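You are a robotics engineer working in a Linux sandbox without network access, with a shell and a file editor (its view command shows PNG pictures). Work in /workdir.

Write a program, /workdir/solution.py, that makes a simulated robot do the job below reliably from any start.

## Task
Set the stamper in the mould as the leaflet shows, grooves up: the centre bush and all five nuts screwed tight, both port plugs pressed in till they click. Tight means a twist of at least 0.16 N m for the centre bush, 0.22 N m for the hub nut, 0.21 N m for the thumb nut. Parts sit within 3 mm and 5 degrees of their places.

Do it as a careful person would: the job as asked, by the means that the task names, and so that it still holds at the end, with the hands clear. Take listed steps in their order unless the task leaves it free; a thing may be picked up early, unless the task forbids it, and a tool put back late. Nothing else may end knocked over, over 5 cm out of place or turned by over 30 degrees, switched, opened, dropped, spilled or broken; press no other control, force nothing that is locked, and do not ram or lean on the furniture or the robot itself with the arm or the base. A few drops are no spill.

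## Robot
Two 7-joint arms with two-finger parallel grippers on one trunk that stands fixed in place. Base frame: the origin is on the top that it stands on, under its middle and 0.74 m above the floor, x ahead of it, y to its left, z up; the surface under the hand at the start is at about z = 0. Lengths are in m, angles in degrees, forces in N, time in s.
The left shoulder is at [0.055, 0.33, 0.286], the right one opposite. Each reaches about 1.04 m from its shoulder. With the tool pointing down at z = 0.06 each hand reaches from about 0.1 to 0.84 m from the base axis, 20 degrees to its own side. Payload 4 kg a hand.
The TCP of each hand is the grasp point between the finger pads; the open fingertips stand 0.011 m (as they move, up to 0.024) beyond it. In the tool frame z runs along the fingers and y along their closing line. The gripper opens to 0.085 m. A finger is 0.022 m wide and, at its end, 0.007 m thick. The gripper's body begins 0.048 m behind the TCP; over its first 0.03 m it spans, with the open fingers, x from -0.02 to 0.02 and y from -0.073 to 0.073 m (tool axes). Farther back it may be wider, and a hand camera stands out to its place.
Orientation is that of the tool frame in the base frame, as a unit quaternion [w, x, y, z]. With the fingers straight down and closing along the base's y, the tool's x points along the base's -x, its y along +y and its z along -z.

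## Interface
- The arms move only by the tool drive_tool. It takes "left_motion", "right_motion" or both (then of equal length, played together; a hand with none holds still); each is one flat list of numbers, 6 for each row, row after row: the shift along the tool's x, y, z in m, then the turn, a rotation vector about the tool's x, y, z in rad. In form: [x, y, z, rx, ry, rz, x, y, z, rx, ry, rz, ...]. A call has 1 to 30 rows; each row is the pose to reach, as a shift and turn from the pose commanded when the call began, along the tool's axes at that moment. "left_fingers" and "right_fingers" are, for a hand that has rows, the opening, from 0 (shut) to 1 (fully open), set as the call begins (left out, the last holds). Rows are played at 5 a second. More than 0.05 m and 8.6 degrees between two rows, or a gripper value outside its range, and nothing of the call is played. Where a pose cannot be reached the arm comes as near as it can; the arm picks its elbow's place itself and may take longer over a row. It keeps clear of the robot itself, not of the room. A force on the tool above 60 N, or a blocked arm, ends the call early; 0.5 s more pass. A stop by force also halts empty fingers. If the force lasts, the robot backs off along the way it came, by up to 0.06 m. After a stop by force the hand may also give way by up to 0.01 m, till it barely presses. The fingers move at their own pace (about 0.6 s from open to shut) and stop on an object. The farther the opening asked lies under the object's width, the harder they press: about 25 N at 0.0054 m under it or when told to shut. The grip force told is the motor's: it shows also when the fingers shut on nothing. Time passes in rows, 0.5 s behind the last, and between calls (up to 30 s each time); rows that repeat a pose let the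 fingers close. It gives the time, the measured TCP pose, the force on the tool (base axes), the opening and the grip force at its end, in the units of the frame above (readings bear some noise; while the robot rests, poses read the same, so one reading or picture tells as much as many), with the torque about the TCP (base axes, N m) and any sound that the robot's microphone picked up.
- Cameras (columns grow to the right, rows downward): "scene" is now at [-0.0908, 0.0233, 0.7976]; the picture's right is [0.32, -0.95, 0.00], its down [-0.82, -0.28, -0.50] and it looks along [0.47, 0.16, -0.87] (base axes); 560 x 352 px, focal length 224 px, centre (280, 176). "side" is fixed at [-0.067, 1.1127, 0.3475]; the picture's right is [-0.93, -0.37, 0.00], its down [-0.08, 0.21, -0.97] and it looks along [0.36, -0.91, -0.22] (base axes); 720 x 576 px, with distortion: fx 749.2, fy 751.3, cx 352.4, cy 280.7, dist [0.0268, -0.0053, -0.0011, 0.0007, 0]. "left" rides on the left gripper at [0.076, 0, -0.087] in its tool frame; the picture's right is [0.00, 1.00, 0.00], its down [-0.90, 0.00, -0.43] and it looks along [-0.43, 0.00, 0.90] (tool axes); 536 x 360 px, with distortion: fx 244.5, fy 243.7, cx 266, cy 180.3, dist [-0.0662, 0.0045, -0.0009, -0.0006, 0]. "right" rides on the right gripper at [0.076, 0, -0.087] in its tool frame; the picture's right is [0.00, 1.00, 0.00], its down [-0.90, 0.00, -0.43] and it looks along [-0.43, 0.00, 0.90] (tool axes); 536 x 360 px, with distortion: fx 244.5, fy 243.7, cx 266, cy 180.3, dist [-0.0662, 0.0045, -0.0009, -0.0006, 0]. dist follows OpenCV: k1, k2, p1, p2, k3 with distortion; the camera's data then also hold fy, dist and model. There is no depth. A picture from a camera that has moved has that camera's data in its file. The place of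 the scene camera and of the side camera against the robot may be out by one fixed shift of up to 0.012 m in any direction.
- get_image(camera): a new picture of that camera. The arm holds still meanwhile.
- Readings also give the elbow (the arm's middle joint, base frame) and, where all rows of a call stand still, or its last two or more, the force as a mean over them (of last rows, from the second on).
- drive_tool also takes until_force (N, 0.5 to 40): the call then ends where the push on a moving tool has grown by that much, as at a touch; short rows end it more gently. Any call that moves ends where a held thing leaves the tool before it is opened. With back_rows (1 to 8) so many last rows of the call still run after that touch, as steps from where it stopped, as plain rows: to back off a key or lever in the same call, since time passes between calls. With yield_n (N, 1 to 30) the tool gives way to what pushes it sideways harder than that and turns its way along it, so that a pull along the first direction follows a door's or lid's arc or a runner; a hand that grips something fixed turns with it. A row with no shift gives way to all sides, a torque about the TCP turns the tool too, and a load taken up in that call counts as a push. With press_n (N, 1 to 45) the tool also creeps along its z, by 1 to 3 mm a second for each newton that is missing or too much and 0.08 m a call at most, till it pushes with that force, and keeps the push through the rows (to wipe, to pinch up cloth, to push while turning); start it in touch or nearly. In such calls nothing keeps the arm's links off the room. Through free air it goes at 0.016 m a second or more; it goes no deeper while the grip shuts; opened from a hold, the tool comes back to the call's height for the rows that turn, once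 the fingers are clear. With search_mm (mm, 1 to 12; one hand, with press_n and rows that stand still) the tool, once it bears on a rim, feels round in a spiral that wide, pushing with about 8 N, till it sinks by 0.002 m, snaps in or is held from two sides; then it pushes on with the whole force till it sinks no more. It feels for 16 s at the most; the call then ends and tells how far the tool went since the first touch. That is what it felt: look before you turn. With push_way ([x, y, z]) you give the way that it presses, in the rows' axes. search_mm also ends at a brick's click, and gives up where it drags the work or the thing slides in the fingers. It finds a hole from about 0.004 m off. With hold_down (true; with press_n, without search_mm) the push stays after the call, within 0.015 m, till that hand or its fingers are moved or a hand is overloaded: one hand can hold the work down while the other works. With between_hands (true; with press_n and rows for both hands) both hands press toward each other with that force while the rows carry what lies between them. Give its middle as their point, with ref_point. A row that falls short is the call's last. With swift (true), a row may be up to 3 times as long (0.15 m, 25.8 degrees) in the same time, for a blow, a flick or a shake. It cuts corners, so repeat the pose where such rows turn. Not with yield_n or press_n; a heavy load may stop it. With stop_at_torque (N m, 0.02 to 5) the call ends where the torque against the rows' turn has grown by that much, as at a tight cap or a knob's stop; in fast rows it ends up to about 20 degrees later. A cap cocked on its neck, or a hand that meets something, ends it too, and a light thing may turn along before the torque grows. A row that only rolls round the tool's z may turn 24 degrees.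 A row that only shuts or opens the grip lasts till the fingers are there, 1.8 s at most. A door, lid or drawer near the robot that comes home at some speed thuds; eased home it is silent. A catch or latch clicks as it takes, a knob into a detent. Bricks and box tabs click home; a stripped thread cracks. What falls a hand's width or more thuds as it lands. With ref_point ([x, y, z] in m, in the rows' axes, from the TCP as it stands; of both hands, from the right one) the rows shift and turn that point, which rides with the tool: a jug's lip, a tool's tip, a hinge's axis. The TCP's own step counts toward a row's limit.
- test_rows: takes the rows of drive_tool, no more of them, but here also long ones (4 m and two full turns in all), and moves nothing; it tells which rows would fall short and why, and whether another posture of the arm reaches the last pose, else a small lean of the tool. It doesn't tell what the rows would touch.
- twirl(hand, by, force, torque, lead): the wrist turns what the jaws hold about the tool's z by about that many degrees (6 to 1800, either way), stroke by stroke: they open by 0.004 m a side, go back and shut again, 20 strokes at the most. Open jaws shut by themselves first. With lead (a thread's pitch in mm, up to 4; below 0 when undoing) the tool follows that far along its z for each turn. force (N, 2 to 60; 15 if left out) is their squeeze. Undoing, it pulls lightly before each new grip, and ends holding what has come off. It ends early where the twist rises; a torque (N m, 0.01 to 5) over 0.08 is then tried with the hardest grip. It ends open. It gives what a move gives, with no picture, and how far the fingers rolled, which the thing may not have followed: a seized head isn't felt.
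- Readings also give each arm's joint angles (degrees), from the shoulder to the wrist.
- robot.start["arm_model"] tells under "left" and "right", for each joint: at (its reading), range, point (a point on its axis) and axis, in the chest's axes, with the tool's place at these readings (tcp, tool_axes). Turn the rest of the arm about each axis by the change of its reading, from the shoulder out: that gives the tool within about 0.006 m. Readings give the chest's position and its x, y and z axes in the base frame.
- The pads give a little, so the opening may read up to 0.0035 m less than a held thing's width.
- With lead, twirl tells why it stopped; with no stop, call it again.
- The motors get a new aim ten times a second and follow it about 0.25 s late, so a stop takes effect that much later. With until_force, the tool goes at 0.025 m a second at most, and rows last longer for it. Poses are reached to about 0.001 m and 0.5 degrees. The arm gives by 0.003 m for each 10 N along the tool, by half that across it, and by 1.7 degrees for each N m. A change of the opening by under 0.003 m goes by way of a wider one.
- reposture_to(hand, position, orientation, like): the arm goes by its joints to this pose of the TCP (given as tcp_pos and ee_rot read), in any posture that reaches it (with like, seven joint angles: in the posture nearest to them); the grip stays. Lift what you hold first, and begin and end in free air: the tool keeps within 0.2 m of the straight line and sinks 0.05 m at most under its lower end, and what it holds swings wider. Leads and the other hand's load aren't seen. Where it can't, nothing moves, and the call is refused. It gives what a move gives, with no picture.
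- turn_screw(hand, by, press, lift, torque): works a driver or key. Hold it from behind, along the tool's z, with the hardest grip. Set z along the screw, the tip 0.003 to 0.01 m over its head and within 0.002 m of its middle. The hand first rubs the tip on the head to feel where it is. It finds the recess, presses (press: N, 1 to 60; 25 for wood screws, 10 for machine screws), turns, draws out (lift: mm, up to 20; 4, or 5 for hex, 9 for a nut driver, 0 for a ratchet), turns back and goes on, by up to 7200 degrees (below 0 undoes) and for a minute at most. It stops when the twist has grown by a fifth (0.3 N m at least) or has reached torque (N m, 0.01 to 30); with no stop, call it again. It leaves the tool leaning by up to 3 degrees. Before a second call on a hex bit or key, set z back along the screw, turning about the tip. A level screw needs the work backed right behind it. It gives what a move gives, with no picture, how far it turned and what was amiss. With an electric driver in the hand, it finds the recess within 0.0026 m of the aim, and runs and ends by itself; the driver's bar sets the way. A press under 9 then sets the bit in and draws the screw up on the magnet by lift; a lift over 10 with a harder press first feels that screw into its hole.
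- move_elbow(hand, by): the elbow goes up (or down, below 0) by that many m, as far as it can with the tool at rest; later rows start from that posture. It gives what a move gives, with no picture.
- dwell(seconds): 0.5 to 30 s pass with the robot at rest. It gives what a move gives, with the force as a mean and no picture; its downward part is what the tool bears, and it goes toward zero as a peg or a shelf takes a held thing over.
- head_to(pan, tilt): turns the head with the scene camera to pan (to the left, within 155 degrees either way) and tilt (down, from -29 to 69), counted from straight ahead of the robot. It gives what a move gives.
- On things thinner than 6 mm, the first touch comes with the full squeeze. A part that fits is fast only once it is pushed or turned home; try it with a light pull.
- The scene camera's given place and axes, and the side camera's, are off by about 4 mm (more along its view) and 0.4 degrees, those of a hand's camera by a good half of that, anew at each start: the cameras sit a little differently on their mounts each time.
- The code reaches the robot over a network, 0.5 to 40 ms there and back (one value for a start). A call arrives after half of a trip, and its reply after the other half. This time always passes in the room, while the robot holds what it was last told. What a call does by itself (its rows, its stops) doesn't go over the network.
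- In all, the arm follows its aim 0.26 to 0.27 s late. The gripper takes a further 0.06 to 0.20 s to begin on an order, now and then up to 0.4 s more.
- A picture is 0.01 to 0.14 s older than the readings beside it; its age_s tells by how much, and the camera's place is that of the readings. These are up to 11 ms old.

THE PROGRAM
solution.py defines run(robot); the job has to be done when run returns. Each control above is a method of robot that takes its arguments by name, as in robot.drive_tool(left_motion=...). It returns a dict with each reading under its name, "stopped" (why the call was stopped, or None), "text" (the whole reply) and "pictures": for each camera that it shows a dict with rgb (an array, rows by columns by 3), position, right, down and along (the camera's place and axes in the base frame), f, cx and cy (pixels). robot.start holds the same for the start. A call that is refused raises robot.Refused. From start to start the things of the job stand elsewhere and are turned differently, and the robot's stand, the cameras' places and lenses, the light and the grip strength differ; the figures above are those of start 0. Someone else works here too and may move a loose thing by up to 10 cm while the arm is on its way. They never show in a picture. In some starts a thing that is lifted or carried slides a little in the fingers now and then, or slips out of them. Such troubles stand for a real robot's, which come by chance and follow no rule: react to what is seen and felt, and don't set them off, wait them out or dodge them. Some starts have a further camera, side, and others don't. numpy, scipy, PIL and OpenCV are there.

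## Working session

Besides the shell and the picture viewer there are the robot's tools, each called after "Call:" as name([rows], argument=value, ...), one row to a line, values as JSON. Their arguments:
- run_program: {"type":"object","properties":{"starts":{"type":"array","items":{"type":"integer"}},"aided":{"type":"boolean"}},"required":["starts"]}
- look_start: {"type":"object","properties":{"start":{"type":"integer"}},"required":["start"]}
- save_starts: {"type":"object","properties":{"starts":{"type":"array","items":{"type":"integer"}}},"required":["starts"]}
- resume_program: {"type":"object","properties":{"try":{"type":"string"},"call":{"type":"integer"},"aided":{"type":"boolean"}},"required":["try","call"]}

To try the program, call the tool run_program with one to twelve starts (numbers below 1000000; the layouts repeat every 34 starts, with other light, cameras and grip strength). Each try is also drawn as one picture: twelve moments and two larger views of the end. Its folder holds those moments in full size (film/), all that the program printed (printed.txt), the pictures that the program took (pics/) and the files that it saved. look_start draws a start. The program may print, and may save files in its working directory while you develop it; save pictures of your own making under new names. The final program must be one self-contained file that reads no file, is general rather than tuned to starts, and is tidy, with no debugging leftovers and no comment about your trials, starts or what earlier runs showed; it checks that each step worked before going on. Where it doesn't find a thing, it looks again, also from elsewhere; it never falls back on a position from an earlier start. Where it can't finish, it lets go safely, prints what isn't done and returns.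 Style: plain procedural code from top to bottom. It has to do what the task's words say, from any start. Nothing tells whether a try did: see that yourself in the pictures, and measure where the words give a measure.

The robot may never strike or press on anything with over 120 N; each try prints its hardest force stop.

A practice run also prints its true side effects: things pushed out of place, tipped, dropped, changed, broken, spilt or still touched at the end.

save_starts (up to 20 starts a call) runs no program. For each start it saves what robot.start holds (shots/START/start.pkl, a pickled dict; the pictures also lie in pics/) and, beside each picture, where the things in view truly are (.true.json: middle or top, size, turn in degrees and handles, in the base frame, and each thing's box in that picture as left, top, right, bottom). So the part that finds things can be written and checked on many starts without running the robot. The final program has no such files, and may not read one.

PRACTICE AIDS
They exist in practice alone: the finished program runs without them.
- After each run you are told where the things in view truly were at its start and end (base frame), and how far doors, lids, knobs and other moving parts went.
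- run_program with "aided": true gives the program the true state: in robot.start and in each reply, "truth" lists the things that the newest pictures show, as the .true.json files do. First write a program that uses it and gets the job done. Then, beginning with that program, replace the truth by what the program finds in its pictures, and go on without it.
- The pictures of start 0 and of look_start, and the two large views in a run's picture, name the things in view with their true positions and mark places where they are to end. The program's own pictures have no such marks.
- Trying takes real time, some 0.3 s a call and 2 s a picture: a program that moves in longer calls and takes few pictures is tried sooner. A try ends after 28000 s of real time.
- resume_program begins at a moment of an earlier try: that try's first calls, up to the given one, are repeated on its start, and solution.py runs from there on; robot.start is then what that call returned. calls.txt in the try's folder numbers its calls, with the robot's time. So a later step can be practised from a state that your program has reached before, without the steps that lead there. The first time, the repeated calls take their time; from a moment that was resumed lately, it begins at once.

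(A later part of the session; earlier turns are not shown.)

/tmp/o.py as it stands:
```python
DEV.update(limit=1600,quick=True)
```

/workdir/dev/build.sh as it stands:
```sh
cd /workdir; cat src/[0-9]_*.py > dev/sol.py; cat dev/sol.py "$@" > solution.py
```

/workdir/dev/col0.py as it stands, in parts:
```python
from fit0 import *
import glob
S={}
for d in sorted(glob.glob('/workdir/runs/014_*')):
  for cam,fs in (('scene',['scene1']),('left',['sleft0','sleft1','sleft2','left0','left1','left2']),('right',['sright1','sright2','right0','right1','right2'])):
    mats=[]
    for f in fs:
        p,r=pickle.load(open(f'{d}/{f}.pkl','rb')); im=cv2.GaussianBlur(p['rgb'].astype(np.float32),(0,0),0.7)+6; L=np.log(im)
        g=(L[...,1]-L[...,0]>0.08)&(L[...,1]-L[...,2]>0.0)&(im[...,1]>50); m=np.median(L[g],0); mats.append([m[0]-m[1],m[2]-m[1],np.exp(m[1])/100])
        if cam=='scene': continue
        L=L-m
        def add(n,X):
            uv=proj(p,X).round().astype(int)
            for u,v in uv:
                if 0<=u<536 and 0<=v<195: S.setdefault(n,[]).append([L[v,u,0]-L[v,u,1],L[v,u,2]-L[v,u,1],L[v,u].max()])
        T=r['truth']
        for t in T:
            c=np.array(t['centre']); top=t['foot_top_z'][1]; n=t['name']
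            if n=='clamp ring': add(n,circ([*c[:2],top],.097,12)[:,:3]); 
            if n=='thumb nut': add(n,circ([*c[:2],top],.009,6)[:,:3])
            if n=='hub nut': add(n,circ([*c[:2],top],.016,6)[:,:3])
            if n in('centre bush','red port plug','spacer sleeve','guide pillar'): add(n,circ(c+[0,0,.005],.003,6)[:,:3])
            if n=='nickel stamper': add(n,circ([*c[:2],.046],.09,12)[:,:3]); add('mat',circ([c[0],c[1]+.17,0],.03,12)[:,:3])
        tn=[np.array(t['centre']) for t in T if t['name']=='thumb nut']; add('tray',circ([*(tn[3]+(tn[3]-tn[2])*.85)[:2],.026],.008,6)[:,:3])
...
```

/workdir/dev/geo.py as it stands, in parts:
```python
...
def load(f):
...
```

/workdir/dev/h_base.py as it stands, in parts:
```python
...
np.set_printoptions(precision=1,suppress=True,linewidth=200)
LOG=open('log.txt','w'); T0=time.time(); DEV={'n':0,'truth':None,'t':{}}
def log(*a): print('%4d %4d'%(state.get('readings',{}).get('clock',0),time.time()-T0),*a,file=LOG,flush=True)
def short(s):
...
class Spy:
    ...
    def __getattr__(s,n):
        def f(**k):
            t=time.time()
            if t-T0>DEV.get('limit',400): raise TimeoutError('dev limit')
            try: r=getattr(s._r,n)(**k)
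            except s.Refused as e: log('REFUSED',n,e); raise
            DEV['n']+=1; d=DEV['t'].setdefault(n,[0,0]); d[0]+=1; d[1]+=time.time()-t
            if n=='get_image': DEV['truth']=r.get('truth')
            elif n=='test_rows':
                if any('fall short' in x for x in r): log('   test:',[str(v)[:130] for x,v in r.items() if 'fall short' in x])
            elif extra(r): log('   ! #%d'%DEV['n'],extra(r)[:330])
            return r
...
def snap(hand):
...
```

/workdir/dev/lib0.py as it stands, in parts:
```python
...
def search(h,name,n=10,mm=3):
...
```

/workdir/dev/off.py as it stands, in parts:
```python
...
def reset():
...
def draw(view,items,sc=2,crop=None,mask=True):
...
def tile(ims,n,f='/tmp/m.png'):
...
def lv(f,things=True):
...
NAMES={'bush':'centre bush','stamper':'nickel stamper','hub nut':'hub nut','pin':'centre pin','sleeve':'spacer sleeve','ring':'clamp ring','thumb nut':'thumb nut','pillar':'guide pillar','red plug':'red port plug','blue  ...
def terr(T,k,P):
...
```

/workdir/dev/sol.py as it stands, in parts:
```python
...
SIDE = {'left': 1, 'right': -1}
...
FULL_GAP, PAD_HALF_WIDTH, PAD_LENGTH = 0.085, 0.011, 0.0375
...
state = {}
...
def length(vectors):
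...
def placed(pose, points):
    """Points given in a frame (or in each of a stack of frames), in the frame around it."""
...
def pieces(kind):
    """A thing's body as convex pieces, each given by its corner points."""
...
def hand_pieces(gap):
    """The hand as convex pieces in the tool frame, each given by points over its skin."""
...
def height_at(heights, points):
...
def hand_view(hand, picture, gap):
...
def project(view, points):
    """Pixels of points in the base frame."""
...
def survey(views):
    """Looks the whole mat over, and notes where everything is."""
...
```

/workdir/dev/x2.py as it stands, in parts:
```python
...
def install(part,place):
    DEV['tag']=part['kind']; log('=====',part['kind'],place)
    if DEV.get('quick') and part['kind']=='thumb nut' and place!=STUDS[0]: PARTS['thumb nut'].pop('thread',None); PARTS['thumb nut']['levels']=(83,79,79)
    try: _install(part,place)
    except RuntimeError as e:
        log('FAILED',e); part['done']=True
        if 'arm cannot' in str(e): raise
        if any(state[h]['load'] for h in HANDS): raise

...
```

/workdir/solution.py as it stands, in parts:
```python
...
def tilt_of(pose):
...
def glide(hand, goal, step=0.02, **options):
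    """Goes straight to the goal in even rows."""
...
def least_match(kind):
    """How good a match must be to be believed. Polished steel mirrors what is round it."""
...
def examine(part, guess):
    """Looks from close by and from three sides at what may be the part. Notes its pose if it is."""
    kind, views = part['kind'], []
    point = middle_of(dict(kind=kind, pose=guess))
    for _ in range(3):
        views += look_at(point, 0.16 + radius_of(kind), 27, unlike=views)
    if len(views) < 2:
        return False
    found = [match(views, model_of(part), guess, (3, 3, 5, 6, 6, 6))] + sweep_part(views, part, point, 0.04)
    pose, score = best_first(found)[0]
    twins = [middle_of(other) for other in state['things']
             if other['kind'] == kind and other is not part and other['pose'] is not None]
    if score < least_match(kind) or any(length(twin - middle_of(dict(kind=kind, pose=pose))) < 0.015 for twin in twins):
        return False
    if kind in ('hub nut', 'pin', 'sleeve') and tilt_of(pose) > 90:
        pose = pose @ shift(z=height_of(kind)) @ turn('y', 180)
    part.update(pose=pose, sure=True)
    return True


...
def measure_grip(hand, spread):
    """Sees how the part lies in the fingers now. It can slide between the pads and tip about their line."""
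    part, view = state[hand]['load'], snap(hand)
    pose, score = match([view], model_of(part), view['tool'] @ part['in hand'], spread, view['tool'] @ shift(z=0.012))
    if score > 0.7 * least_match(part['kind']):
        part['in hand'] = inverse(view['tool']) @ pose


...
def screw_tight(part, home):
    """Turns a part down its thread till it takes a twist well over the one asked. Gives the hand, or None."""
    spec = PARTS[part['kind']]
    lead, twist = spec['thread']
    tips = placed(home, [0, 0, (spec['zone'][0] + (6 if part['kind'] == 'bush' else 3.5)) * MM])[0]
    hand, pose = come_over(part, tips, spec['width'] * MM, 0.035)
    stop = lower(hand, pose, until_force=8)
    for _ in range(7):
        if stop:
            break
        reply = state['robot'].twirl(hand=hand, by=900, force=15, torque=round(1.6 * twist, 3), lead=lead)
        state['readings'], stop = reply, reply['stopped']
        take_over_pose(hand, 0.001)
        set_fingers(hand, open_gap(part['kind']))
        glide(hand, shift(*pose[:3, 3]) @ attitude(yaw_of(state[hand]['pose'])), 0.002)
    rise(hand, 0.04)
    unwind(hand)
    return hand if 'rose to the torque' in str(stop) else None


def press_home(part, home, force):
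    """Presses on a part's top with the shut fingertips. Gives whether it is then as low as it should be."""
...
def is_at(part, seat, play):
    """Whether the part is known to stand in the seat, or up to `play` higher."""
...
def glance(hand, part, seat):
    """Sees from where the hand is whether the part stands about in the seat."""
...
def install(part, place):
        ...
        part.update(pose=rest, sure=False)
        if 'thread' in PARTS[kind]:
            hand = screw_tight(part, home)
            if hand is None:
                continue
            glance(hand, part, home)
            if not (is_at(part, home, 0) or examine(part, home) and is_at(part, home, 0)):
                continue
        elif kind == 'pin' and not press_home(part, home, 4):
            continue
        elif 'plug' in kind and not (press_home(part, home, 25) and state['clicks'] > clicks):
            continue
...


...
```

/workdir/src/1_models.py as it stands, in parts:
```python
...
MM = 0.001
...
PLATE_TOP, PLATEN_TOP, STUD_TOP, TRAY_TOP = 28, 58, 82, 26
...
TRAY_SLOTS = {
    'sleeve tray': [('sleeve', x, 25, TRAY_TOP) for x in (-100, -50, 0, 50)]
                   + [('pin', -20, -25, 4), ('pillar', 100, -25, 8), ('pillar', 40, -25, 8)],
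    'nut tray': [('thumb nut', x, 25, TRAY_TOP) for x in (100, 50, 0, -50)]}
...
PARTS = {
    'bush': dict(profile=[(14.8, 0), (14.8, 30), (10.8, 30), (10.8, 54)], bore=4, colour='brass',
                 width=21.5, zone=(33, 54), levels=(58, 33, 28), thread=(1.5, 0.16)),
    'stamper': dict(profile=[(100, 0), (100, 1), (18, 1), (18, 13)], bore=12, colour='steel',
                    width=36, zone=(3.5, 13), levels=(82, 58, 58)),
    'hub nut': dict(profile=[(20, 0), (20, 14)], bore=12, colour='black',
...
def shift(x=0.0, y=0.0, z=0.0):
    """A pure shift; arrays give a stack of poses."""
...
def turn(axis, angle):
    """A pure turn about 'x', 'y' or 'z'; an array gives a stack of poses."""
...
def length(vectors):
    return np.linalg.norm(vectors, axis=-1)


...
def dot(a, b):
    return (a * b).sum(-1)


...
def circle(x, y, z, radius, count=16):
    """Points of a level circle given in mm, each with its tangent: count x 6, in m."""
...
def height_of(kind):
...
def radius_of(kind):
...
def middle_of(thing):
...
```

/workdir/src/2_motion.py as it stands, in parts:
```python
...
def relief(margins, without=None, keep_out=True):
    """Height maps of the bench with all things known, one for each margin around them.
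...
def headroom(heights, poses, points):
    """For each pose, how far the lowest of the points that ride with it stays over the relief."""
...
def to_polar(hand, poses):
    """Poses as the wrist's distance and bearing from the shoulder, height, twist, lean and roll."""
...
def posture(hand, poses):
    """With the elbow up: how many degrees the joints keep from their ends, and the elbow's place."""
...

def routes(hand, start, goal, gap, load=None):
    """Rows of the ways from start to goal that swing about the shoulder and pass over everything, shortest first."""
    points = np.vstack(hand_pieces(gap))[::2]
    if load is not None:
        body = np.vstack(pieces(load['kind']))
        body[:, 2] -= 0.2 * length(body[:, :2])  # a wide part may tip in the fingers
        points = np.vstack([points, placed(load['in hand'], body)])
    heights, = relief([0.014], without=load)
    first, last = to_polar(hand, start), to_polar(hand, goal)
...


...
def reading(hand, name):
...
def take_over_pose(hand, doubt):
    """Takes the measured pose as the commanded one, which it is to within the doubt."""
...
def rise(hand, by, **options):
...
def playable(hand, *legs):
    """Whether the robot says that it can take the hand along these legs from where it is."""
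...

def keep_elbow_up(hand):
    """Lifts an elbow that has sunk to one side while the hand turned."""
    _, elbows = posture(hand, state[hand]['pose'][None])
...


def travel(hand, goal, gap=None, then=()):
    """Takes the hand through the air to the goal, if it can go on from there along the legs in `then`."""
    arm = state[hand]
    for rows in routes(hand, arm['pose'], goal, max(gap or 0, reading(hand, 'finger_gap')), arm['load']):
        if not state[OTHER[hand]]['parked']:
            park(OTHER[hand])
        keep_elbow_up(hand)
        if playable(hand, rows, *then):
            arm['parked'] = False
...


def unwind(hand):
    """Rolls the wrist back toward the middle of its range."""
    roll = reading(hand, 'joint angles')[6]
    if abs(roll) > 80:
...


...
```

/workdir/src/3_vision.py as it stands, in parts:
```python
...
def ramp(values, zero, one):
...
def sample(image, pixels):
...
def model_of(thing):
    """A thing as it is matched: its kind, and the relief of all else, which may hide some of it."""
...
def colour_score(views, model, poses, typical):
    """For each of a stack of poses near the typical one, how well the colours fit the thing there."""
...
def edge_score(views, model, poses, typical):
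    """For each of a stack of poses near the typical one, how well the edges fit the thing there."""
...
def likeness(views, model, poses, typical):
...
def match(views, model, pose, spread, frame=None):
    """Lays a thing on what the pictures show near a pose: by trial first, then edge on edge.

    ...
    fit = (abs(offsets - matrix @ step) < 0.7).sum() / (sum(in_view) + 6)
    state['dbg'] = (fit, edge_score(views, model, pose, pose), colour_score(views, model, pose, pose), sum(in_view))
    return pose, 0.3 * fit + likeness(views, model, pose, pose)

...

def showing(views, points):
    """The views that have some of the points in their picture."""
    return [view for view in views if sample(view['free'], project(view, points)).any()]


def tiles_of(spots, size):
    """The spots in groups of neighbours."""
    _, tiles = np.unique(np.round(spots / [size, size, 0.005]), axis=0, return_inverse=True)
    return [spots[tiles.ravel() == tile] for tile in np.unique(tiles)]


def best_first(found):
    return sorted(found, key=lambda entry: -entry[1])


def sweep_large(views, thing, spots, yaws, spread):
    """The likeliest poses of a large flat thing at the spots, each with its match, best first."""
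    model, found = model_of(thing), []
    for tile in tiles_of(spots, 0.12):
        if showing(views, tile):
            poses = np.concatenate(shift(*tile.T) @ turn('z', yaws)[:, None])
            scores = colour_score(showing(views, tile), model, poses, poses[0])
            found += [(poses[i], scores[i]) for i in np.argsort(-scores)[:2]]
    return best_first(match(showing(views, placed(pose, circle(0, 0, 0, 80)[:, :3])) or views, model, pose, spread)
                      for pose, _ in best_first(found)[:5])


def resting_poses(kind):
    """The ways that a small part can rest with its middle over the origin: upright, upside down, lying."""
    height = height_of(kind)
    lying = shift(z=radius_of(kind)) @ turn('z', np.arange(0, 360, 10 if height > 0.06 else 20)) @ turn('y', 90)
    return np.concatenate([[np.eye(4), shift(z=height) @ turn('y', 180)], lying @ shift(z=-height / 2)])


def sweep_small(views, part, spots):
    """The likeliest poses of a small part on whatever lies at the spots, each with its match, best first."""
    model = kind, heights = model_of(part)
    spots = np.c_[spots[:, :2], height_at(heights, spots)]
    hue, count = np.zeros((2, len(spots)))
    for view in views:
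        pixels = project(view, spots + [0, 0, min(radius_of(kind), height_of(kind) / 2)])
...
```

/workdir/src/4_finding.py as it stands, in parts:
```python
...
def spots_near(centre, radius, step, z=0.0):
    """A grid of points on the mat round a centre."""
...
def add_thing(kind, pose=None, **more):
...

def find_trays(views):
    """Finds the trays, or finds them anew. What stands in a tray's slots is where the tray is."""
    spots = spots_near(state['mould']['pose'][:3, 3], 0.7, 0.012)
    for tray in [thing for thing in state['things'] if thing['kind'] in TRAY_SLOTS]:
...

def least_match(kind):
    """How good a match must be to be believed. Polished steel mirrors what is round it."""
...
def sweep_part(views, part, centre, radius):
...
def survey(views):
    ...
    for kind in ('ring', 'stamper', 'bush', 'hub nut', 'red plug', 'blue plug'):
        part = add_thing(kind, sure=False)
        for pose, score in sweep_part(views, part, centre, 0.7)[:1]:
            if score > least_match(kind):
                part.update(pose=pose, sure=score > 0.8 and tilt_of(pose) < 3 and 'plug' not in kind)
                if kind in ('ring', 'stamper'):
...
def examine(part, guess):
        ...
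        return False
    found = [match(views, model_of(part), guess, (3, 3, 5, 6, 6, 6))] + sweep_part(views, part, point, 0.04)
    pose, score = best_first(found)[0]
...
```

```bash
cd /workdir; cat > dev/v.py <<'E'
# usage: v.py run n1 n2 ... [r=crop radius] : crops around the load / tool
from off import *
run=sys.argv[1]; o=dict(a.split('=') for a in sys.argv[2:] if '=' in a); ims=[]
for n in [a for a in sys.argv[2:] if '=' not in a]:
    r=run
    if ':' in n: r,n=n.split(':'); r=run.split('_')[0]+'_start'+r
    v=lv('/workdir/runs/%s/v%04d.pkl'%(r,int(n))); L=v['d']['load']
    items=[(L['kind'],v['tool']@L['in hand'])] if L and o.get('d','1')=='1' else []
    c=project(v,placed(v['tool'],[0,0,float(o.get('z',.04))]))[0]; R=int(o.get('r',60))
    ims.append(draw(v,items,float(o.get('s',3)),(c,R) if R else None,False))
tile(ims,int(o.get('n',4)))
E
cd dev; python3 v.py 018_start20 196 200 222 269 d=0 r=70 s=2.5
```

```text
(no output)
```

View /tmp/m.png

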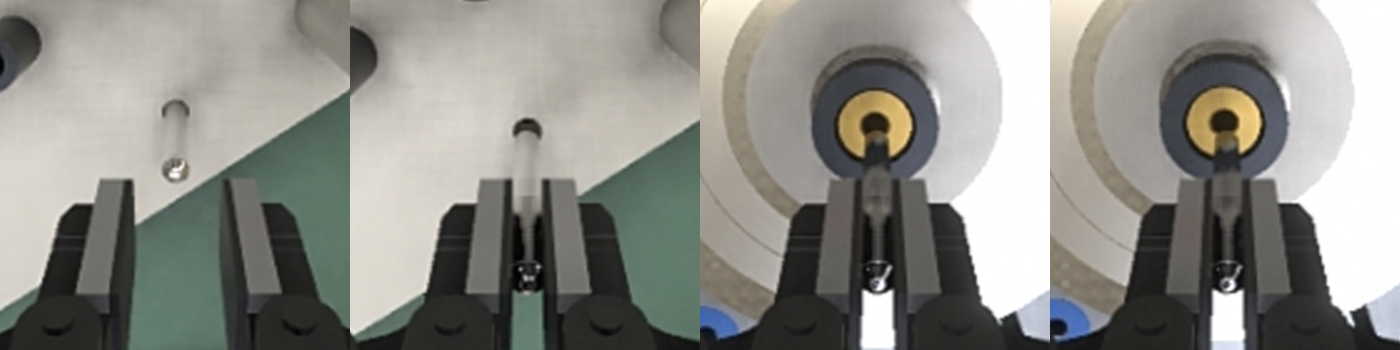

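```bash
cd /workdir; python3 - <<'E'
import re
p='src/2_motion.py'; s=open(p).read()
a=s.index('def keep_elbow_up'); b=s.index('def travel(')
s=s[:a]+'''def straighten(hand):
    """Brings the elbow, which wanders off to one side as the hand swings and turns, back over the arm."""
    arm = state[hand]
    _, elbows = posture(hand, arm['pose'][None])
    if abs(reading(hand, 'joint angles')[2]) < 40 and length(elbows[0] - reading(hand, 'elbow')) < 0.15:
        return
    room = headroom(relief([0.04], without=arm['load'])[0], arm['pose'], riders(FULL_GAP, arm['load']))
    if room < 0.05:
        rise(hand, min(0.05 - room, 0.12))
    _, bearing, _, twist, _, _ = -SIDE[hand] * to_polar(hand, arm['pose'])
    try:
        state['readings'] = state['robot'].reposture_to(
            hand=hand, position=(arm['pose'][:3, 3] + arm['bias']).tolist(), like=[bearing, 25, 0, 90, 0, 65, twist],
            orientation=np.roll(Rotation.from_matrix(arm['pose'][:3, :3]).as_quat(), 1).tolist())
        take_over_pose(hand, 0.001)
    except state['robot'].Refused:
        pass


'''+s[b:]
s=s.replace("        keep_elbow_up(hand)\n        if playable(hand, rows, *then):","        if playable(hand, rows, *then):")
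s=s.replace("""    arm = state[hand]
    for rows in routes(hand, arm['pose'], goal, max(gap""","""    arm = state[hand]
    straighten(hand)
    for rows in routes(hand, arm['pose'], goal, max(gap""")
s=s.replace("        keep_elbow_up(hand)\n","        straighten(hand)\n")
s=s.replace("roll = reading(hand, 'joint angles')[6]","roll = -SIDE[hand] * reading(hand, 'joint angles')[6]")
s=s.replace('''def routes(hand, start, goal, gap, load=None):
    """Rows of the ways from start to goal that swing about the shoulder and pass over everything, shortest first."""
    points = np.vstack(hand_pieces(gap))[::2]
    if load is not None:
        body = np.vstack(pieces(load['kind']))
        body[:, 2] -= 0.2 * length(body[:, :2])  # a wide part may tip in the fingers
        points = np.vstack([points, placed(load['in hand'], body)])
''','''def riders(gap, load):
    """Points of the hand and of what it holds, in the tool frame."""
    points = np.vstack(hand_pieces(gap))[::2]
    if load is None:
        return points
    body = np.vstack(pieces(load['kind']))
    body[:, 2] -= 0.2 * length(body[:, :2])  # a wide part may tip in the fingers
    return np.vstack([points, placed(load['in hand'], body)])


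def routes(hand, start, goal, gap, load=None):
    """Rows of the ways from start to goal that swing about the shoulder and pass over everything, shortest first."""
    points = riders(gap, load)
''')
open(p,'w').write(s)
E
cat > dev/t5.py <<'E'
# survey offline from the saved views of a run
from off import *
import cProfile,pstats
for run in sys.argv[1:]:
    reset(); fs=sorted(glob.glob('/workdir/runs/%s/v*.pkl'%run)); ds=[pickle.load(open(f,'rb')) for f in fs]
    err={d['hand']:d['err'] for d in ds}; V=[]
    for f,d in zip(fs,ds):
        if d['tag']: break
        d['picture']['rgb']=cv2.imdecode(d['png'],1)[...,::-1].copy(); state[d['hand']]['camera error']=err[d['hand']]; V.append(hand_view(d['hand'],d['picture'],d['gap']))
    state['mould']['pose']=d['things'][0]['pose']; T=sum([d['truth'] or [] for d in ds[:len(V)]],[])
    sol.scan=lambda *a:None; t=time.time()
    pr=cProfile.Profile(); pr.enable() if len(sys.argv)==2 else 0; survey(V); pr.disable()
    print(run,len(V),'views %.0f s'%(time.time()-t),' | '.join(f"{p['kind']} {terr(T,p['kind'],p['pose']) if p['pose'] is not None else None}" for p in {q['kind']:q for q in state['things']}.values() if p['kind'] in NAMES and p['kind'] not in('sleeve','pillar')))
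    if len(sys.argv)==2: pstats.Stats(pr).sort_stats('tottime').print_stats(8)
E
sh dev/build.sh; cd dev; python3 t5.py 018_start9 | cut -c1-420 | grep -v '^$'
```

```text
018_start9 18 views 121 s pin [-0.8 -0.4 -0. ] tilt 0/0 | thumb nut [ 85.5 512.1   0. ] tilt 0/0 | ring [-0.5 -0.5 -0.8] tilt 0/0 | stamper [-0.3 -0.7 -0.5] tilt 0/0 | bush [-0.4 -0.7  1. ] tilt 0/0 | hub nut None | red plug [-1.6 -1.5 -1.8] tilt 3/0 | blue plug [360.75  34.54  10.58] tilt 89
         60580170 function calls (60573688 primitive calls) in 120.680 seconds
   Ordered by: internal time
   List reduced from 227 to 8 due to restriction <8>
   ncalls  tottime  percall  cumtime  percall filename:lineno(function)
   180005   19.794    0.000   43.879    0.000 /workdir/dev/sol.py:677(project)
  1275014   18.308    0.000   18.308    0.000 {method 'reduce' of 'numpy.ufunc' objects}
   252362    8.562    0.000   14.804    0.000 /workdir/dev/sol.py:691(sample)
   268304    5.755    0.000    6.145    0.000 /workdir/dev/sol.py:122(rotated)
   236614    3.684    0.000    9.562    0.000 /workdir/dev/sol.py:126(placed)
```

```bash
cd /workdir; for s in 6 9 15 20; do echo == $s; grep -E 'find_mould|scan|find_trays|sweep_part' runs/018_start$s/log.txt | sed -E 's/  +/ /g' | cut -c1-190; done
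```

```text
== 6
 47 30 find_mould -> [358.3 230.2 0. ] tilt 0.0 yaw 0.0
 95 72 scan -> 18 views
 95 149 find_trays -> ['[196.6 525.6 0. ] tilt 0.0 yaw 76.4', '[158.8 -74.5 0. ] tilt 0.0 yaw 98.7']
 95 173 sweep_part -> ring #105 c=[404.8 -67.7 30.7] tilt 0/0 err=[-1.2 0.3 -0.3] 1.07/0/0 1.07/0/0 1.07/0/0 1.06/0/0 0.92/2/1
 95 182 sweep_part -> stamper #105 c=[445.3 587.3 50.6] tilt 0/0 err=[-0.7 0.3 -0.4] 1.04/0/0 1.04/0/0 1.04/0/0 1.04/0/0 1.04/0/0
 95 212 sweep_part -> bush #105 c=[202. 431.8 53.2] tilt 0/0 err=[-1. -0.2 0.2] 0.93/0/0 0.62/171/5 0.57/7/424 0.57/3/467 0.53/167/427
 95 280 sweep_part -> hub nut #105 c=[177.8 -21. 33.2] tilt 0/0 err=[-1.2 0. 0.2] 1.00/0/0 0.99/0/0 0.99/0/0 0.99/180/0 0.99/0/0
 95 285 sweep_part -> red plug #105 c=[ 140. -254.1 5.1] tilt 4/180 err=[ -1. -0.1 -11.9] 0.99/4/0 0.95/176/3 0.95/176/3 0.62/94/23 0.57/93/23
 95 287 sweep_part -> blue plug #105 c=[ 305.8 -273.9 16.3] tilt 2 0.99/2/0 0.75/179/1 0.75/179/1 0.59/92/25 0.59/92/25
== 9
 54 34 find_mould -> [358.6 229.5 0. ] tilt 0.0 yaw 0.2
 99 67 scan -> 18 views
 99 145 find_trays -> ['[170.9 533.4 0. ] tilt 0.0 yaw 97.1', '[170.9 533.4 0. ] tilt 0.0 yaw -82.9']
 99 168 sweep_part -> ring #71 c=[432.5 -91.5 30.3] tilt 0/0 err=[-0.5 -0.5 -0.7] 0.93/0/0 0.93/0/0 0.92/0/0 0.92/0/0 0.91/0/0
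 99 178 sweep_part -> stamper #71 c=[374.7 581.3 50.6] tilt 0/0 err=[-0.3 -0.7 -0.4] 0.94/0/0 0.94/0/0 0.94/0/0 0.40/10/494 0.39/11/486
 99 207 sweep_part -> bush #71 c=[208.4 447.1 54.2] tilt 0/0 err=[-0.6 -0.9 1.2] 0.85/0/0 0.85/0/0 0.60/178/519 0.57/3/520 0.55/175/1
 99 277 sweep_part -> hub nut #71 c=[ 394.6 -164.2 17.2] tilt 91/0 err=[ 225.6 -207.2 -15.8] 0.47/91/0 0.47/96/304 0.45/99/305 0.43/94/307 0.39/98/695
 99 283 sweep_part -> red plug #71 c=[ 142.4 -181.5 15.2] tilt 3/0 err=[-1.6 -1.5 -1.8] 0.98/3/0 0.97/3/0 0.97/3/0 0.97/3/0 0.77/177/2
 99 286 sweep_part -> blue plug #71 c=[360.8 34.5 10.5] tilt 89 0.90/89/0 0.90/89/0 0.84/91/48 0.84/91/48 0.83/90/48
== 15
 52 32 find_mould -> [ 358.6 -169.4 0. ] tilt 0.0 yaw -0.0
 95 65 scan -> 18 views
 95 139 find_trays -> ['[221.6 146.9 0. ] tilt 0.0 yaw 63.4', '[ 253.2 -503.7 0. ] tilt 0.0 yaw 84.8']
 95 161 sweep_part -> ring #70 c=[ 489.5 -509.3 31.1] tilt 0/0 err=[-0.5 0.7 0.1] 1.04/0/0 1.04/0/0 1.04/0/0 1.04/0/0 1.04/0/0
 95 171 sweep_part -> stamper #70 c=[481.5 173.2 50.7] tilt 0/0 err=[-0.5 0.2 -0.3] 1.04/0/0 1.04/0/0 1.04/0/0 1.04/0/0 1.04/0/0
 95 200 sweep_part -> bush #70 c=[249.4 251.7 52.2] tilt 0/0 err=[-0.6 0.7 -0.8] 0.95/0/0 0.69/176/0 0.49/14/719 0.46/88/15 0.42/91/16
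 95 268 sweep_part -> hub nut #70 c=[ 286.8 -475.8 33.4] tilt 0/0 err=[-1.2 0.2 0.4] 1.02/0/0 1.02/180/0 0.62/99/15 0.57/93/259 0.54/92/563
 95 274 sweep_part -> red plug #70 c=[ 354.2 -368.5 9.7] tilt 90/90 err=[-0.8 0.5 -1.3] 0.86/90/0 0.85/90/1 0.85/90/0 0.68/91/48 0.68/91/48
 95 280 sweep_part -> blue plug #70 c=[ 156.3 -321.9 16.9] tilt 2 0.97/2/0 0.75/178/1 0.48/89/29 0.41/89/33 0.40/88/33
== 20
 56 35 find_mould -> [358.6 230.4 0. ] tilt 0.0 yaw 0.1
 100 68 scan -> 18 views
 100 145 find_trays -> ['[244.7 575.2 0. ] tilt 0.0 yaw 104.8', '[148.5 -89. 0. ] tilt 0.0 yaw 94.8']
 100 171 sweep_part -> ring #72 c=[376.2 -60.7 31. ] tilt 0/0 err=[-0.8 0.3 0. ] 1.03/0/0 1.03/0/0 1.03/0/0 1.03/0/0 1.03/0/0
 100 180 sweep_part -> stamper #72 c=[455.7 524.9 51.2] tilt 0/0 err=[-0.3 -0.1 0.2] 1.05/0/0 1.04/0/0 0.43/4/354 0.42/2/462 0.37/5/480
 100 205 sweep_part -> bush #72 c=[279.6 505.8 53.1] tilt 0/0 err=[-0.4 -0.2 0.1] 0.96/0/0 0.94/0/0 0.60/175/0 0.56/174/3 0.42/1/526
 100 273 sweep_part -> hub nut #72 c=[171.1 -36.9 32.7] tilt 1/0 err=[-0.9 0.1 -0.3] 0.97/1/0 0.96/180/0 0.95/180/0 0.51/84/247 0.48/90/188
 100 280 sweep_part -> red plug #72 c=[ 104.5 -228.9 27.5] tilt 3/6 err=[-0.5 -0.9 -0.5] 0.95/3/0 0.94/3/0 0.54/93/23 0.53/89/23 0.52/90/23
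 100 284 sweep_part -> blue plug #72 c=[ 336.8 -217.9 17.4] tilt 1 0.97/1/0 0.97/1/0 0.97/1/0 0.96/1/0 0.77/177/1
```

```bash
cd /workdir/dev; python3 - <<'E'
from off import *
fs=sorted(glob.glob('/workdir/runs/018_start9/v*.pkl'))[6:18]
tile([cv2.resize(lv(f)['picture']['rgb'][...,::-1],None,fx=.7,fy=.7) for f in fs],4)
E
```

```text
(no output)
```

View /tmp/m.png

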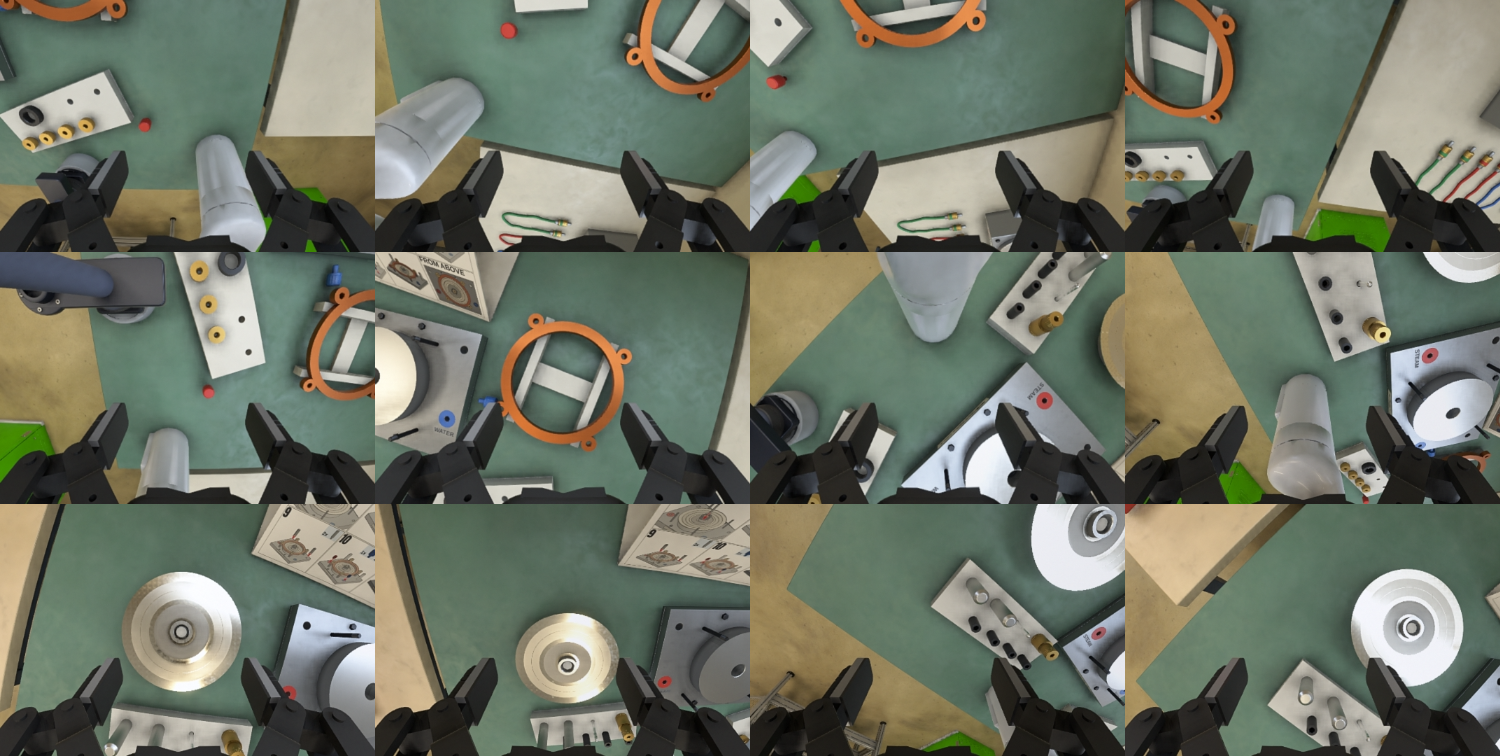

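```bash
cd /workdir; python3 - <<'E'
p='src/3_vision.py'; s=open(p).read()
s=s.replace("    state['dbg'] = (fit, edge_score(views, model, pose, pose), colour_score(views, model, pose, pose), sum(in_view))\n","")
a=s.index('def showing(')
s=s[:a]+'''def showing(views, points):
    """The views that have some of the points in their picture: the most of them and from the nearest first."""
    worth = [(sample(view['free'], project(view, points)) / length(points - view['pose'][:3, 3])).sum()
             for view in views]
    return [views[i] for i in np.argsort(worth)[::-1] if worth[i] > 0]


def tiles_of(spots, size):
    """The spots in groups of neighbours."""
    _, tiles = np.unique(np.round(spots / [size, size, 0.005]), axis=0, return_inverse=True)
    return [spots[tiles.ravel() == tile] for tile in np.unique(tiles)]


def best_first(found):
    return sorted(found, key=lambda entry: -entry[1])


def coloured(views, points, colour):
    """Whether that colour shows at or next to each point in a fair share of the views."""
    hue, count = np.zeros((2, len(points)))
    for view in views:
        pixels = project(view, points)
        free = sample(view['free'], pixels)
        hue += free * sample(cv2.dilate(view['maps'][colour], np.ones((9, 9))), pixels)
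        count += free
    return (hue > 0.35 * count) & (count >= min(2, len(views)))


def sweep_large(views, thing, spots, yaws, spread):
    """The likeliest poses of a large flat thing at the spots, each with its match, best first."""
    model, found = model_of(thing), []
    for tile in tiles_of(spots, 0.12):
        near = showing(views, tile.mean(0) + circle(0, 0, 0, 110)[:, :3])[:3]
        if near:
            poses = np.concatenate(shift(*tile.T) @ turn('z', yaws)[:, None])
            scores = colour_score(near, model, poses, poses[len(tile) // 2])
            found += [(poses[i], scores[i]) for i in np.argsort(-scores)[:2]]
    return best_first(match(showing(views, placed(pose, circle(0, 0, 0, 90)[:, :3]))[:5] or views, model, pose, spread)
                      for pose, _ in best_first(found)[:6])


def resting_poses(kind):
    """The ways that a small part can rest with its middle over the origin: upright, upside down, lying."""
    height = height_of(kind)
    lying = shift(z=radius_of(kind)) @ turn('z', np.arange(0, 360, 10 if height > 0.06 else 20)) @ turn('y', 90)
    return np.concatenate([[np.eye(4), shift(z=height) @ turn('y', 180)], lying @ shift(z=-height / 2)])


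def match_resting(views, model, pose):
    """Matches a part that may lie anyhow near the pose, but not sunk into the bench."""
    pose, score = match(views, model, pose, (3, 3, 4, 6, 6, 6))
    return pose, score - ramp(placed(pose, np.vstack(pieces(model[0])))[:, 2].min(), -0.003, -0.02)


def sweep_small(views, part, spots):
    """The likeliest poses of a small part on whatever lies at the spots, each with its match, best first."""
    model = kind, heights = model_of(part)
    spots = np.c_[spots[:, :2], height_at(heights, spots)]
    likely = coloured(views, spots + [0, 0, min(radius_of(kind), height_of(kind) / 2)], PARTS[kind]['colour'])
    for other in state['things']:
        if other['kind'] == kind and other is not part and other['pose'] is not None:
            likely &= length(spots[:, :2] - middle_of(other)[:2]) > 1.7 * radius_of(kind)
    found = []
    for tile in tiles_of(spots[likely], 0.04):
        near = showing(views, tile)[:4] or views
        stacks = shift(*tile.T) @ resting_poses(kind)[:, None]
        scores = np.array([likeness(near, model, poses, poses[len(poses) // 2]) for poses in stacks])
        found += [(stacks[i, scores[i].argmax()], scores[i].max(), near) for i in np.argsort(-scores.max(1))[:3]]
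    return best_first(match_resting(near, model, pose) for pose, _, near in best_first(found)[:10])
'''
open(p,'w').write(s)
p='src/4_finding.py'; s=open(p).read()
a=s.index('def find_trays('); b=s.index('def least_match')
s=s[:a]+'''def stock_score(views, parts, tray):
    """How well the colours bear out that these parts stand in their slots of a tray at that pose."""
    near = showing(views, placed(tray, circle(0, 0, TRAY_TOP, 90)[:, :3]))[:5] or views
    return np.mean([colour_score(near, model_of(part), tray @ part['slot'], tray @ part['slot']) for part in parts])


def find_trays(views):
    """Finds the trays, or finds them anew. What stands in a tray's slots is where the tray is."""
    for tray in [thing for thing in state['things'] if thing['kind'] in TRAY_SLOTS]:
        parts = [part for part in state['things'] if part.get('tray') is tray]
        row = [part for part in parts if PARTS[part['kind']]['colour'] != 'steel']
        centre, radius = (state['mould']['pose'], 0.7) if tray['pose'] is None else (tray['pose'], 0.12)
        spots = spots_near(centre[:3, 3], radius, 0.01)
        spots = spots[coloured(views, spots + [0, 0, TRAY_TOP * MM], 'pale')]
        found = [(pose @ turn('z', yaw), score) for yaw in (0, 180)
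                 for pose, score in sweep_large(views, tray, spots, np.arange(0, 360, 6), (5, 5, 0, 0, 0, 3))]
        found = [(pose, score * (stock_score(views, row, pose) if row else 1)) for pose, score in found if score > 0.7]
        for pose, score in best_first(found)[:1]:
            if score > 0.25 and all(showing(views, corner[None]) for corner in placed(pose, pieces(tray['kind'])[0])):
                tray['pose'] = pose
                for part in parts:
                    part['pose'] = pose @ part['slot']


'''+s[b:]
s=s.replace('''        part = add_thing(kind, sure=False)
        for pose, score in sweep_part(views, part, centre, 0.7)[:1]:
''','''        part = add_thing(kind, sure=False)
        areas = [(tray[:3, 3], 0.14) for tray in trays] if 'thread' in PARTS[kind] else [(centre, 0.7)]
        for pose, score in best_first(sum([sweep_part(views, part, *area) for area in areas], []))[:1]:
''')
s=s.replace('''    find_trays(views)
    for kind in ('ring',''','''    find_trays(views)
    trays = [thing['pose'] for thing in state['things'] if thing['kind'] in TRAY_SLOTS and thing['pose'] is not None]
    for kind in ('ring',''')
s=s.replace("[match(views, model_of(part), guess, (3, 3, 5, 6, 6, 6))]","[match_resting(views, model_of(part), guess)]")
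open(p,'w').write(s)
p='src/1_models.py'; s=open(p).read()
s=s.replace("    return np.linalg.norm(vectors, axis=-1)","    return np.sqrt(dot(vectors, vectors))").replace("    return (a * b).sum(-1)","    return np.einsum('...i,...i', a, b)")
open(p,'w').write(s)
E
sh dev/build.sh; cd dev; cat >> t5.py <<'E'
    print('   stock',[round(float(stock_score(V,[p for p in state['things'] if p.get('tray') is t][:4],t['pose']@turn('z',a))),2) for t in state['things'] if t['kind'] in TRAY_SLOTS for a in (0,180)])
E
(python3 t5.py 018_start9 018_start6 017_start5 & python3 t5.py 018_start15 018_start20 017_start11; wait) | sed -E 's/  +/ /g' | cut -c1-420
```

```text
018_start9 18 views 53 s pin [-0.9 -0.5 -0. ] tilt 0/0 | thumb nut [-1.6 -1.1 0. ] tilt 0/0 | ring [-1. -0.1 -0.2] tilt 1/0 | stamper [-0.3 -0.6 -0.4] tilt 0/0 | bush [-0.5 -0.7 1.1] tilt 0/0 | hub nut [-1.9 -1.4 -1. ] tilt 1/0 | red plug [-1.6 -1.5 -1.8] tilt 3/0 | blue plug [360.58 34.51 10.6 ] tilt 89
 stock [0.79, -0.03, 0.98, -0.01]
018_start6 18 views 51 s pin [-0.9 0.2 -0. ] tilt 0/0 | thumb nut [-0.4 0.3 0. ] tilt 0/0 | ring [-1.2 0.1 -0.1] tilt 0/0 | stamper [-0.7 0.4 -0.5] tilt 0/0 | bush [-1.2 -0.1 0.1] tilt 0/0 | hub nut [-1.1 0.1 0.4] tilt 1/0 | red plug [-0.7 0.2 0.9] tilt 176/180 | blue plug [ 305.8 -273.9 16.26] tilt 2
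 stock [0.92, -0.0, 1.0, 0.0]
017_start5 17 views 53 s pin [ 0.5 -0. -0. ] tilt 0/0 | thumb nut [ 1. 0.5 -0. ] tilt 0/0 | ring [ 0.1 0.1 -0.2] tilt 0/0 | stamper [ 0.5 0.5 -0.1] tilt 0/0 | bush [ 0.5 -0.1 -0.2] tilt 0/0 | hub nut [ 0.3 0.7 -0.4] tilt 179/0 | red plug [ 0.1 -0.3 -0. ] tilt 2/0 | blue plug [ 181.84 -228.25 16.64] tilt 1
 stock [0.92, -0.02, 1.0, 0.0]
018_start15 18 views 50 s pin [-1. 1. -0.] tilt 0/0 | thumb nut [-0.3 0.8 -0. ] tilt 0/0 | ring [-0.5 0.7 0.3] tilt 0/0 | stamper [-0.6 0.2 -0.3] tilt 0/0 | bush [-0.6 0.7 -0.7] tilt 0/0 | hub nut [-1.5 0.4 0.1] tilt 1/0 | red plug [-0.7 0.6 -1.1] tilt 89/90 | blue plug [ 156.35 -321.72 17.01] tilt 2
 stock [0.94, -0.0, 0.97, 0.0]
018_start20 18 views 54 s pin [-0. 0.4 -0. ] tilt 0/0 | thumb nut [-0.2 0.1 0. ] tilt 0/0 | ring [-0.7 0.6 0.2] tilt 0/0 | stamper [-0.3 -0.1 0.2] tilt 0/0 | bush [-0.4 -0.2 0.1] tilt 0/0 | hub nut [-0.8 0.1 -0.2] tilt 1/0 | red plug [-0.2 -0.9 -0.8] tilt 4/6 | blue plug [ 336.84 -218.09 16.82] tilt 1
 stock [0.83, -0.03, 1.0, -0.0]
017_start11 20 views 55 s pin [ 0. 1. -0.] tilt 0/0 | thumb nut [0.2 1.1 0. ] tilt 0/0 | ring [ 0.6 0.3 -0.1] tilt 0/0 | stamper [ 0.3 -0.1 -0.4] tilt 0/0 | bush [0.2 0.8 0.6] tilt 0/0 | hub nut [ 0.1 1.5 -0.5] tilt 0/0 | red plug [-0.7 0.5 -0.6] tilt 2/0 | blue plug [ 181.31 -443.21 16.22] tilt 1
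 stock [0.89, 0.02, 0.92, 0.0]
```

```bash
cd /workdir; python3 - <<'E'
def sub(p,*pairs):
    s=open(p).read()
    for a,b in zip(pairs[::2],pairs[1::2]):
        assert s.count(a)==1,(p,a,s.count(a)); s=s.replace(a,b)
    open(p,'w').write(s)
open('dev/ed.py','w').write('''import glob
def path(n): return glob.glob('/workdir/src/%s_*.py'%n)[0] if isinstance(n,int) else '/workdir/'+n
def sub(p,*pairs):
    p=path(p); s=open(p).read()
    for a,b in zip(pairs[::2],pairs[1::2]):
        assert s.count(a)==1,(p,a,s.count(a)); s=s.replace(a,b)
    open(p,'w').write(s)
def fn(p,name,new):
    """replace a whole top-level function"""
    import re
    p=path(p); s=open(p).read(); a=s.index('\\ndef %s('%name)+1; m=re.search(r'\\n\\n\\n(?=\\S)',s[a:]); b=a+m.end() if m else len(s)
    open(p,'w').write(s[:a]+((new.strip('\\n')+('\\n\\n\\n' if m else '\\n')) if new else '')+s[b:])
''')
import sys; sys.path.insert(0,'dev')
from ed import *
sub(3,'''    pose, score = match(views, model, pose, (3, 3, 4, 6, 6, 6))
''','''    pose, score = match(views, model, pose, (3, 3, 4, 6, 6, 6))
    if model[0] in ('hub nut', 'pin', 'sleeve') and tilt_of(pose) > 90:  # both their ends are alike
        pose = pose @ shift(z=height_of(model[0])) @ turn('y', 180)
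''')
sub(4,'''    if kind in ('hub nut', 'pin', 'sleeve') and tilt_of(pose) > 90:
        pose = pose @ shift(z=height_of(kind)) @ turn('y', 180)
''','')
sub(5,"    if score > 0.7 * least_match(part['kind']):\n        part['in hand']","    if score > 0.7 * least_match(part['kind']) and part['kind'] != 'pin':\n        part['in hand']",
"Gives the hand, or None.\"\"\"\n    spec","Gives whether it does.\"\"\"\n    spec",
"return hand if 'rose to the torque' in str(stop) else None","return 'rose to the torque' in str(stop)")
sub(6,'''        if 'thread' in PARTS[kind]:
            hand = screw_tight(part, home)
            if hand is None:
                continue
            glance(hand, part, home)
            if not (is_at(part, home, 0) or examine(part, home) and is_at(part, home, 0)):
                continue
        elif kind == 'pin' and not press_home(part, home, 4):
            continue
        elif 'plug\'''','''        if 'thread' in PARTS[kind] and not (screw_tight(part, home) and press_home(part, home, 4)):
            continue
        if kind == 'pin' and not press_home(part, home, 4):
            continue
        if 'plug\'''')
sub('dev/x2.py',"""    if DEV.get('quick') and part""","""    if DEV.get('quick') and part""",
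"exp=run","""_pick_up=pick_up
def pick_up(hand,part,pick):
    r=_pick_up(hand,part,pick)
    if r and DEV.get('pinpics') and part['kind'] in('pin','pillar') and not DEV.get(part['kind']):
        DEV[part['kind']]=1; DEV['tag']='extra '+part['kind']; P=state[hand]['pose']
        sp=spots_near(P[:3,3],.25,.02); sp=sp[height_at(relief([.05])[0],sp)==0]; sp=sp[length(sp[:,:2]-state[hand]['shoulder'][:2])>.27]; s=sp[np.argmin(length(sp-P[:3,3]))]
        G=shift(*(s-P[:3,3])[:2],.03)@P
        if travel(hand,G):
            for d in (0,.02,-.02): glide(hand,G@shift(d,d)); snap(hand); log('extra',DEV['n'])
        DEV['tag']=part['kind']
    return r
exp=run""")
sub('dev/h_base.py',"            if n=='get_image': DEV","""            if 'left_joint angles' in r:
                h=k.get('hand') or ('left' if 'left_motion' in k else 'right')
                print(DEV['n'],'%.1f'%r['clock'],n[:6],h[0],'<'.join(f.name for f in traceback.extract_stack()[-2:-6:-1] if f.name not in('g','drive')),'p',np.round(np.array(r[h+'_tcp_pos'])*1000,1).tolist(),'F',r[h+'_wrist_force'],'M',r[h+'_moment'],'gap %.1f'%(r[h+'_finger_gap']*1000),'J',[round(x) for x in r[h+'_joint angles']],short(str(r['stopped'] or ''))[:40],file=RD,flush=True)
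            if n=='get_image': DEV""","LOG=open('log.txt','w');","LOG=open('log.txt','w'); RD=open('rd.txt','w');")
E
echo "DEV.update(limit=2400,quick=True,pinpics=True)" > /tmp/o.py; sh dev/build.sh dev/h_base.py dev/x2.py /tmp/o.py; python3 -c "
import ast;ast.parse(open('/workdir/solution.py').read())"
```

```text
(no output)
```

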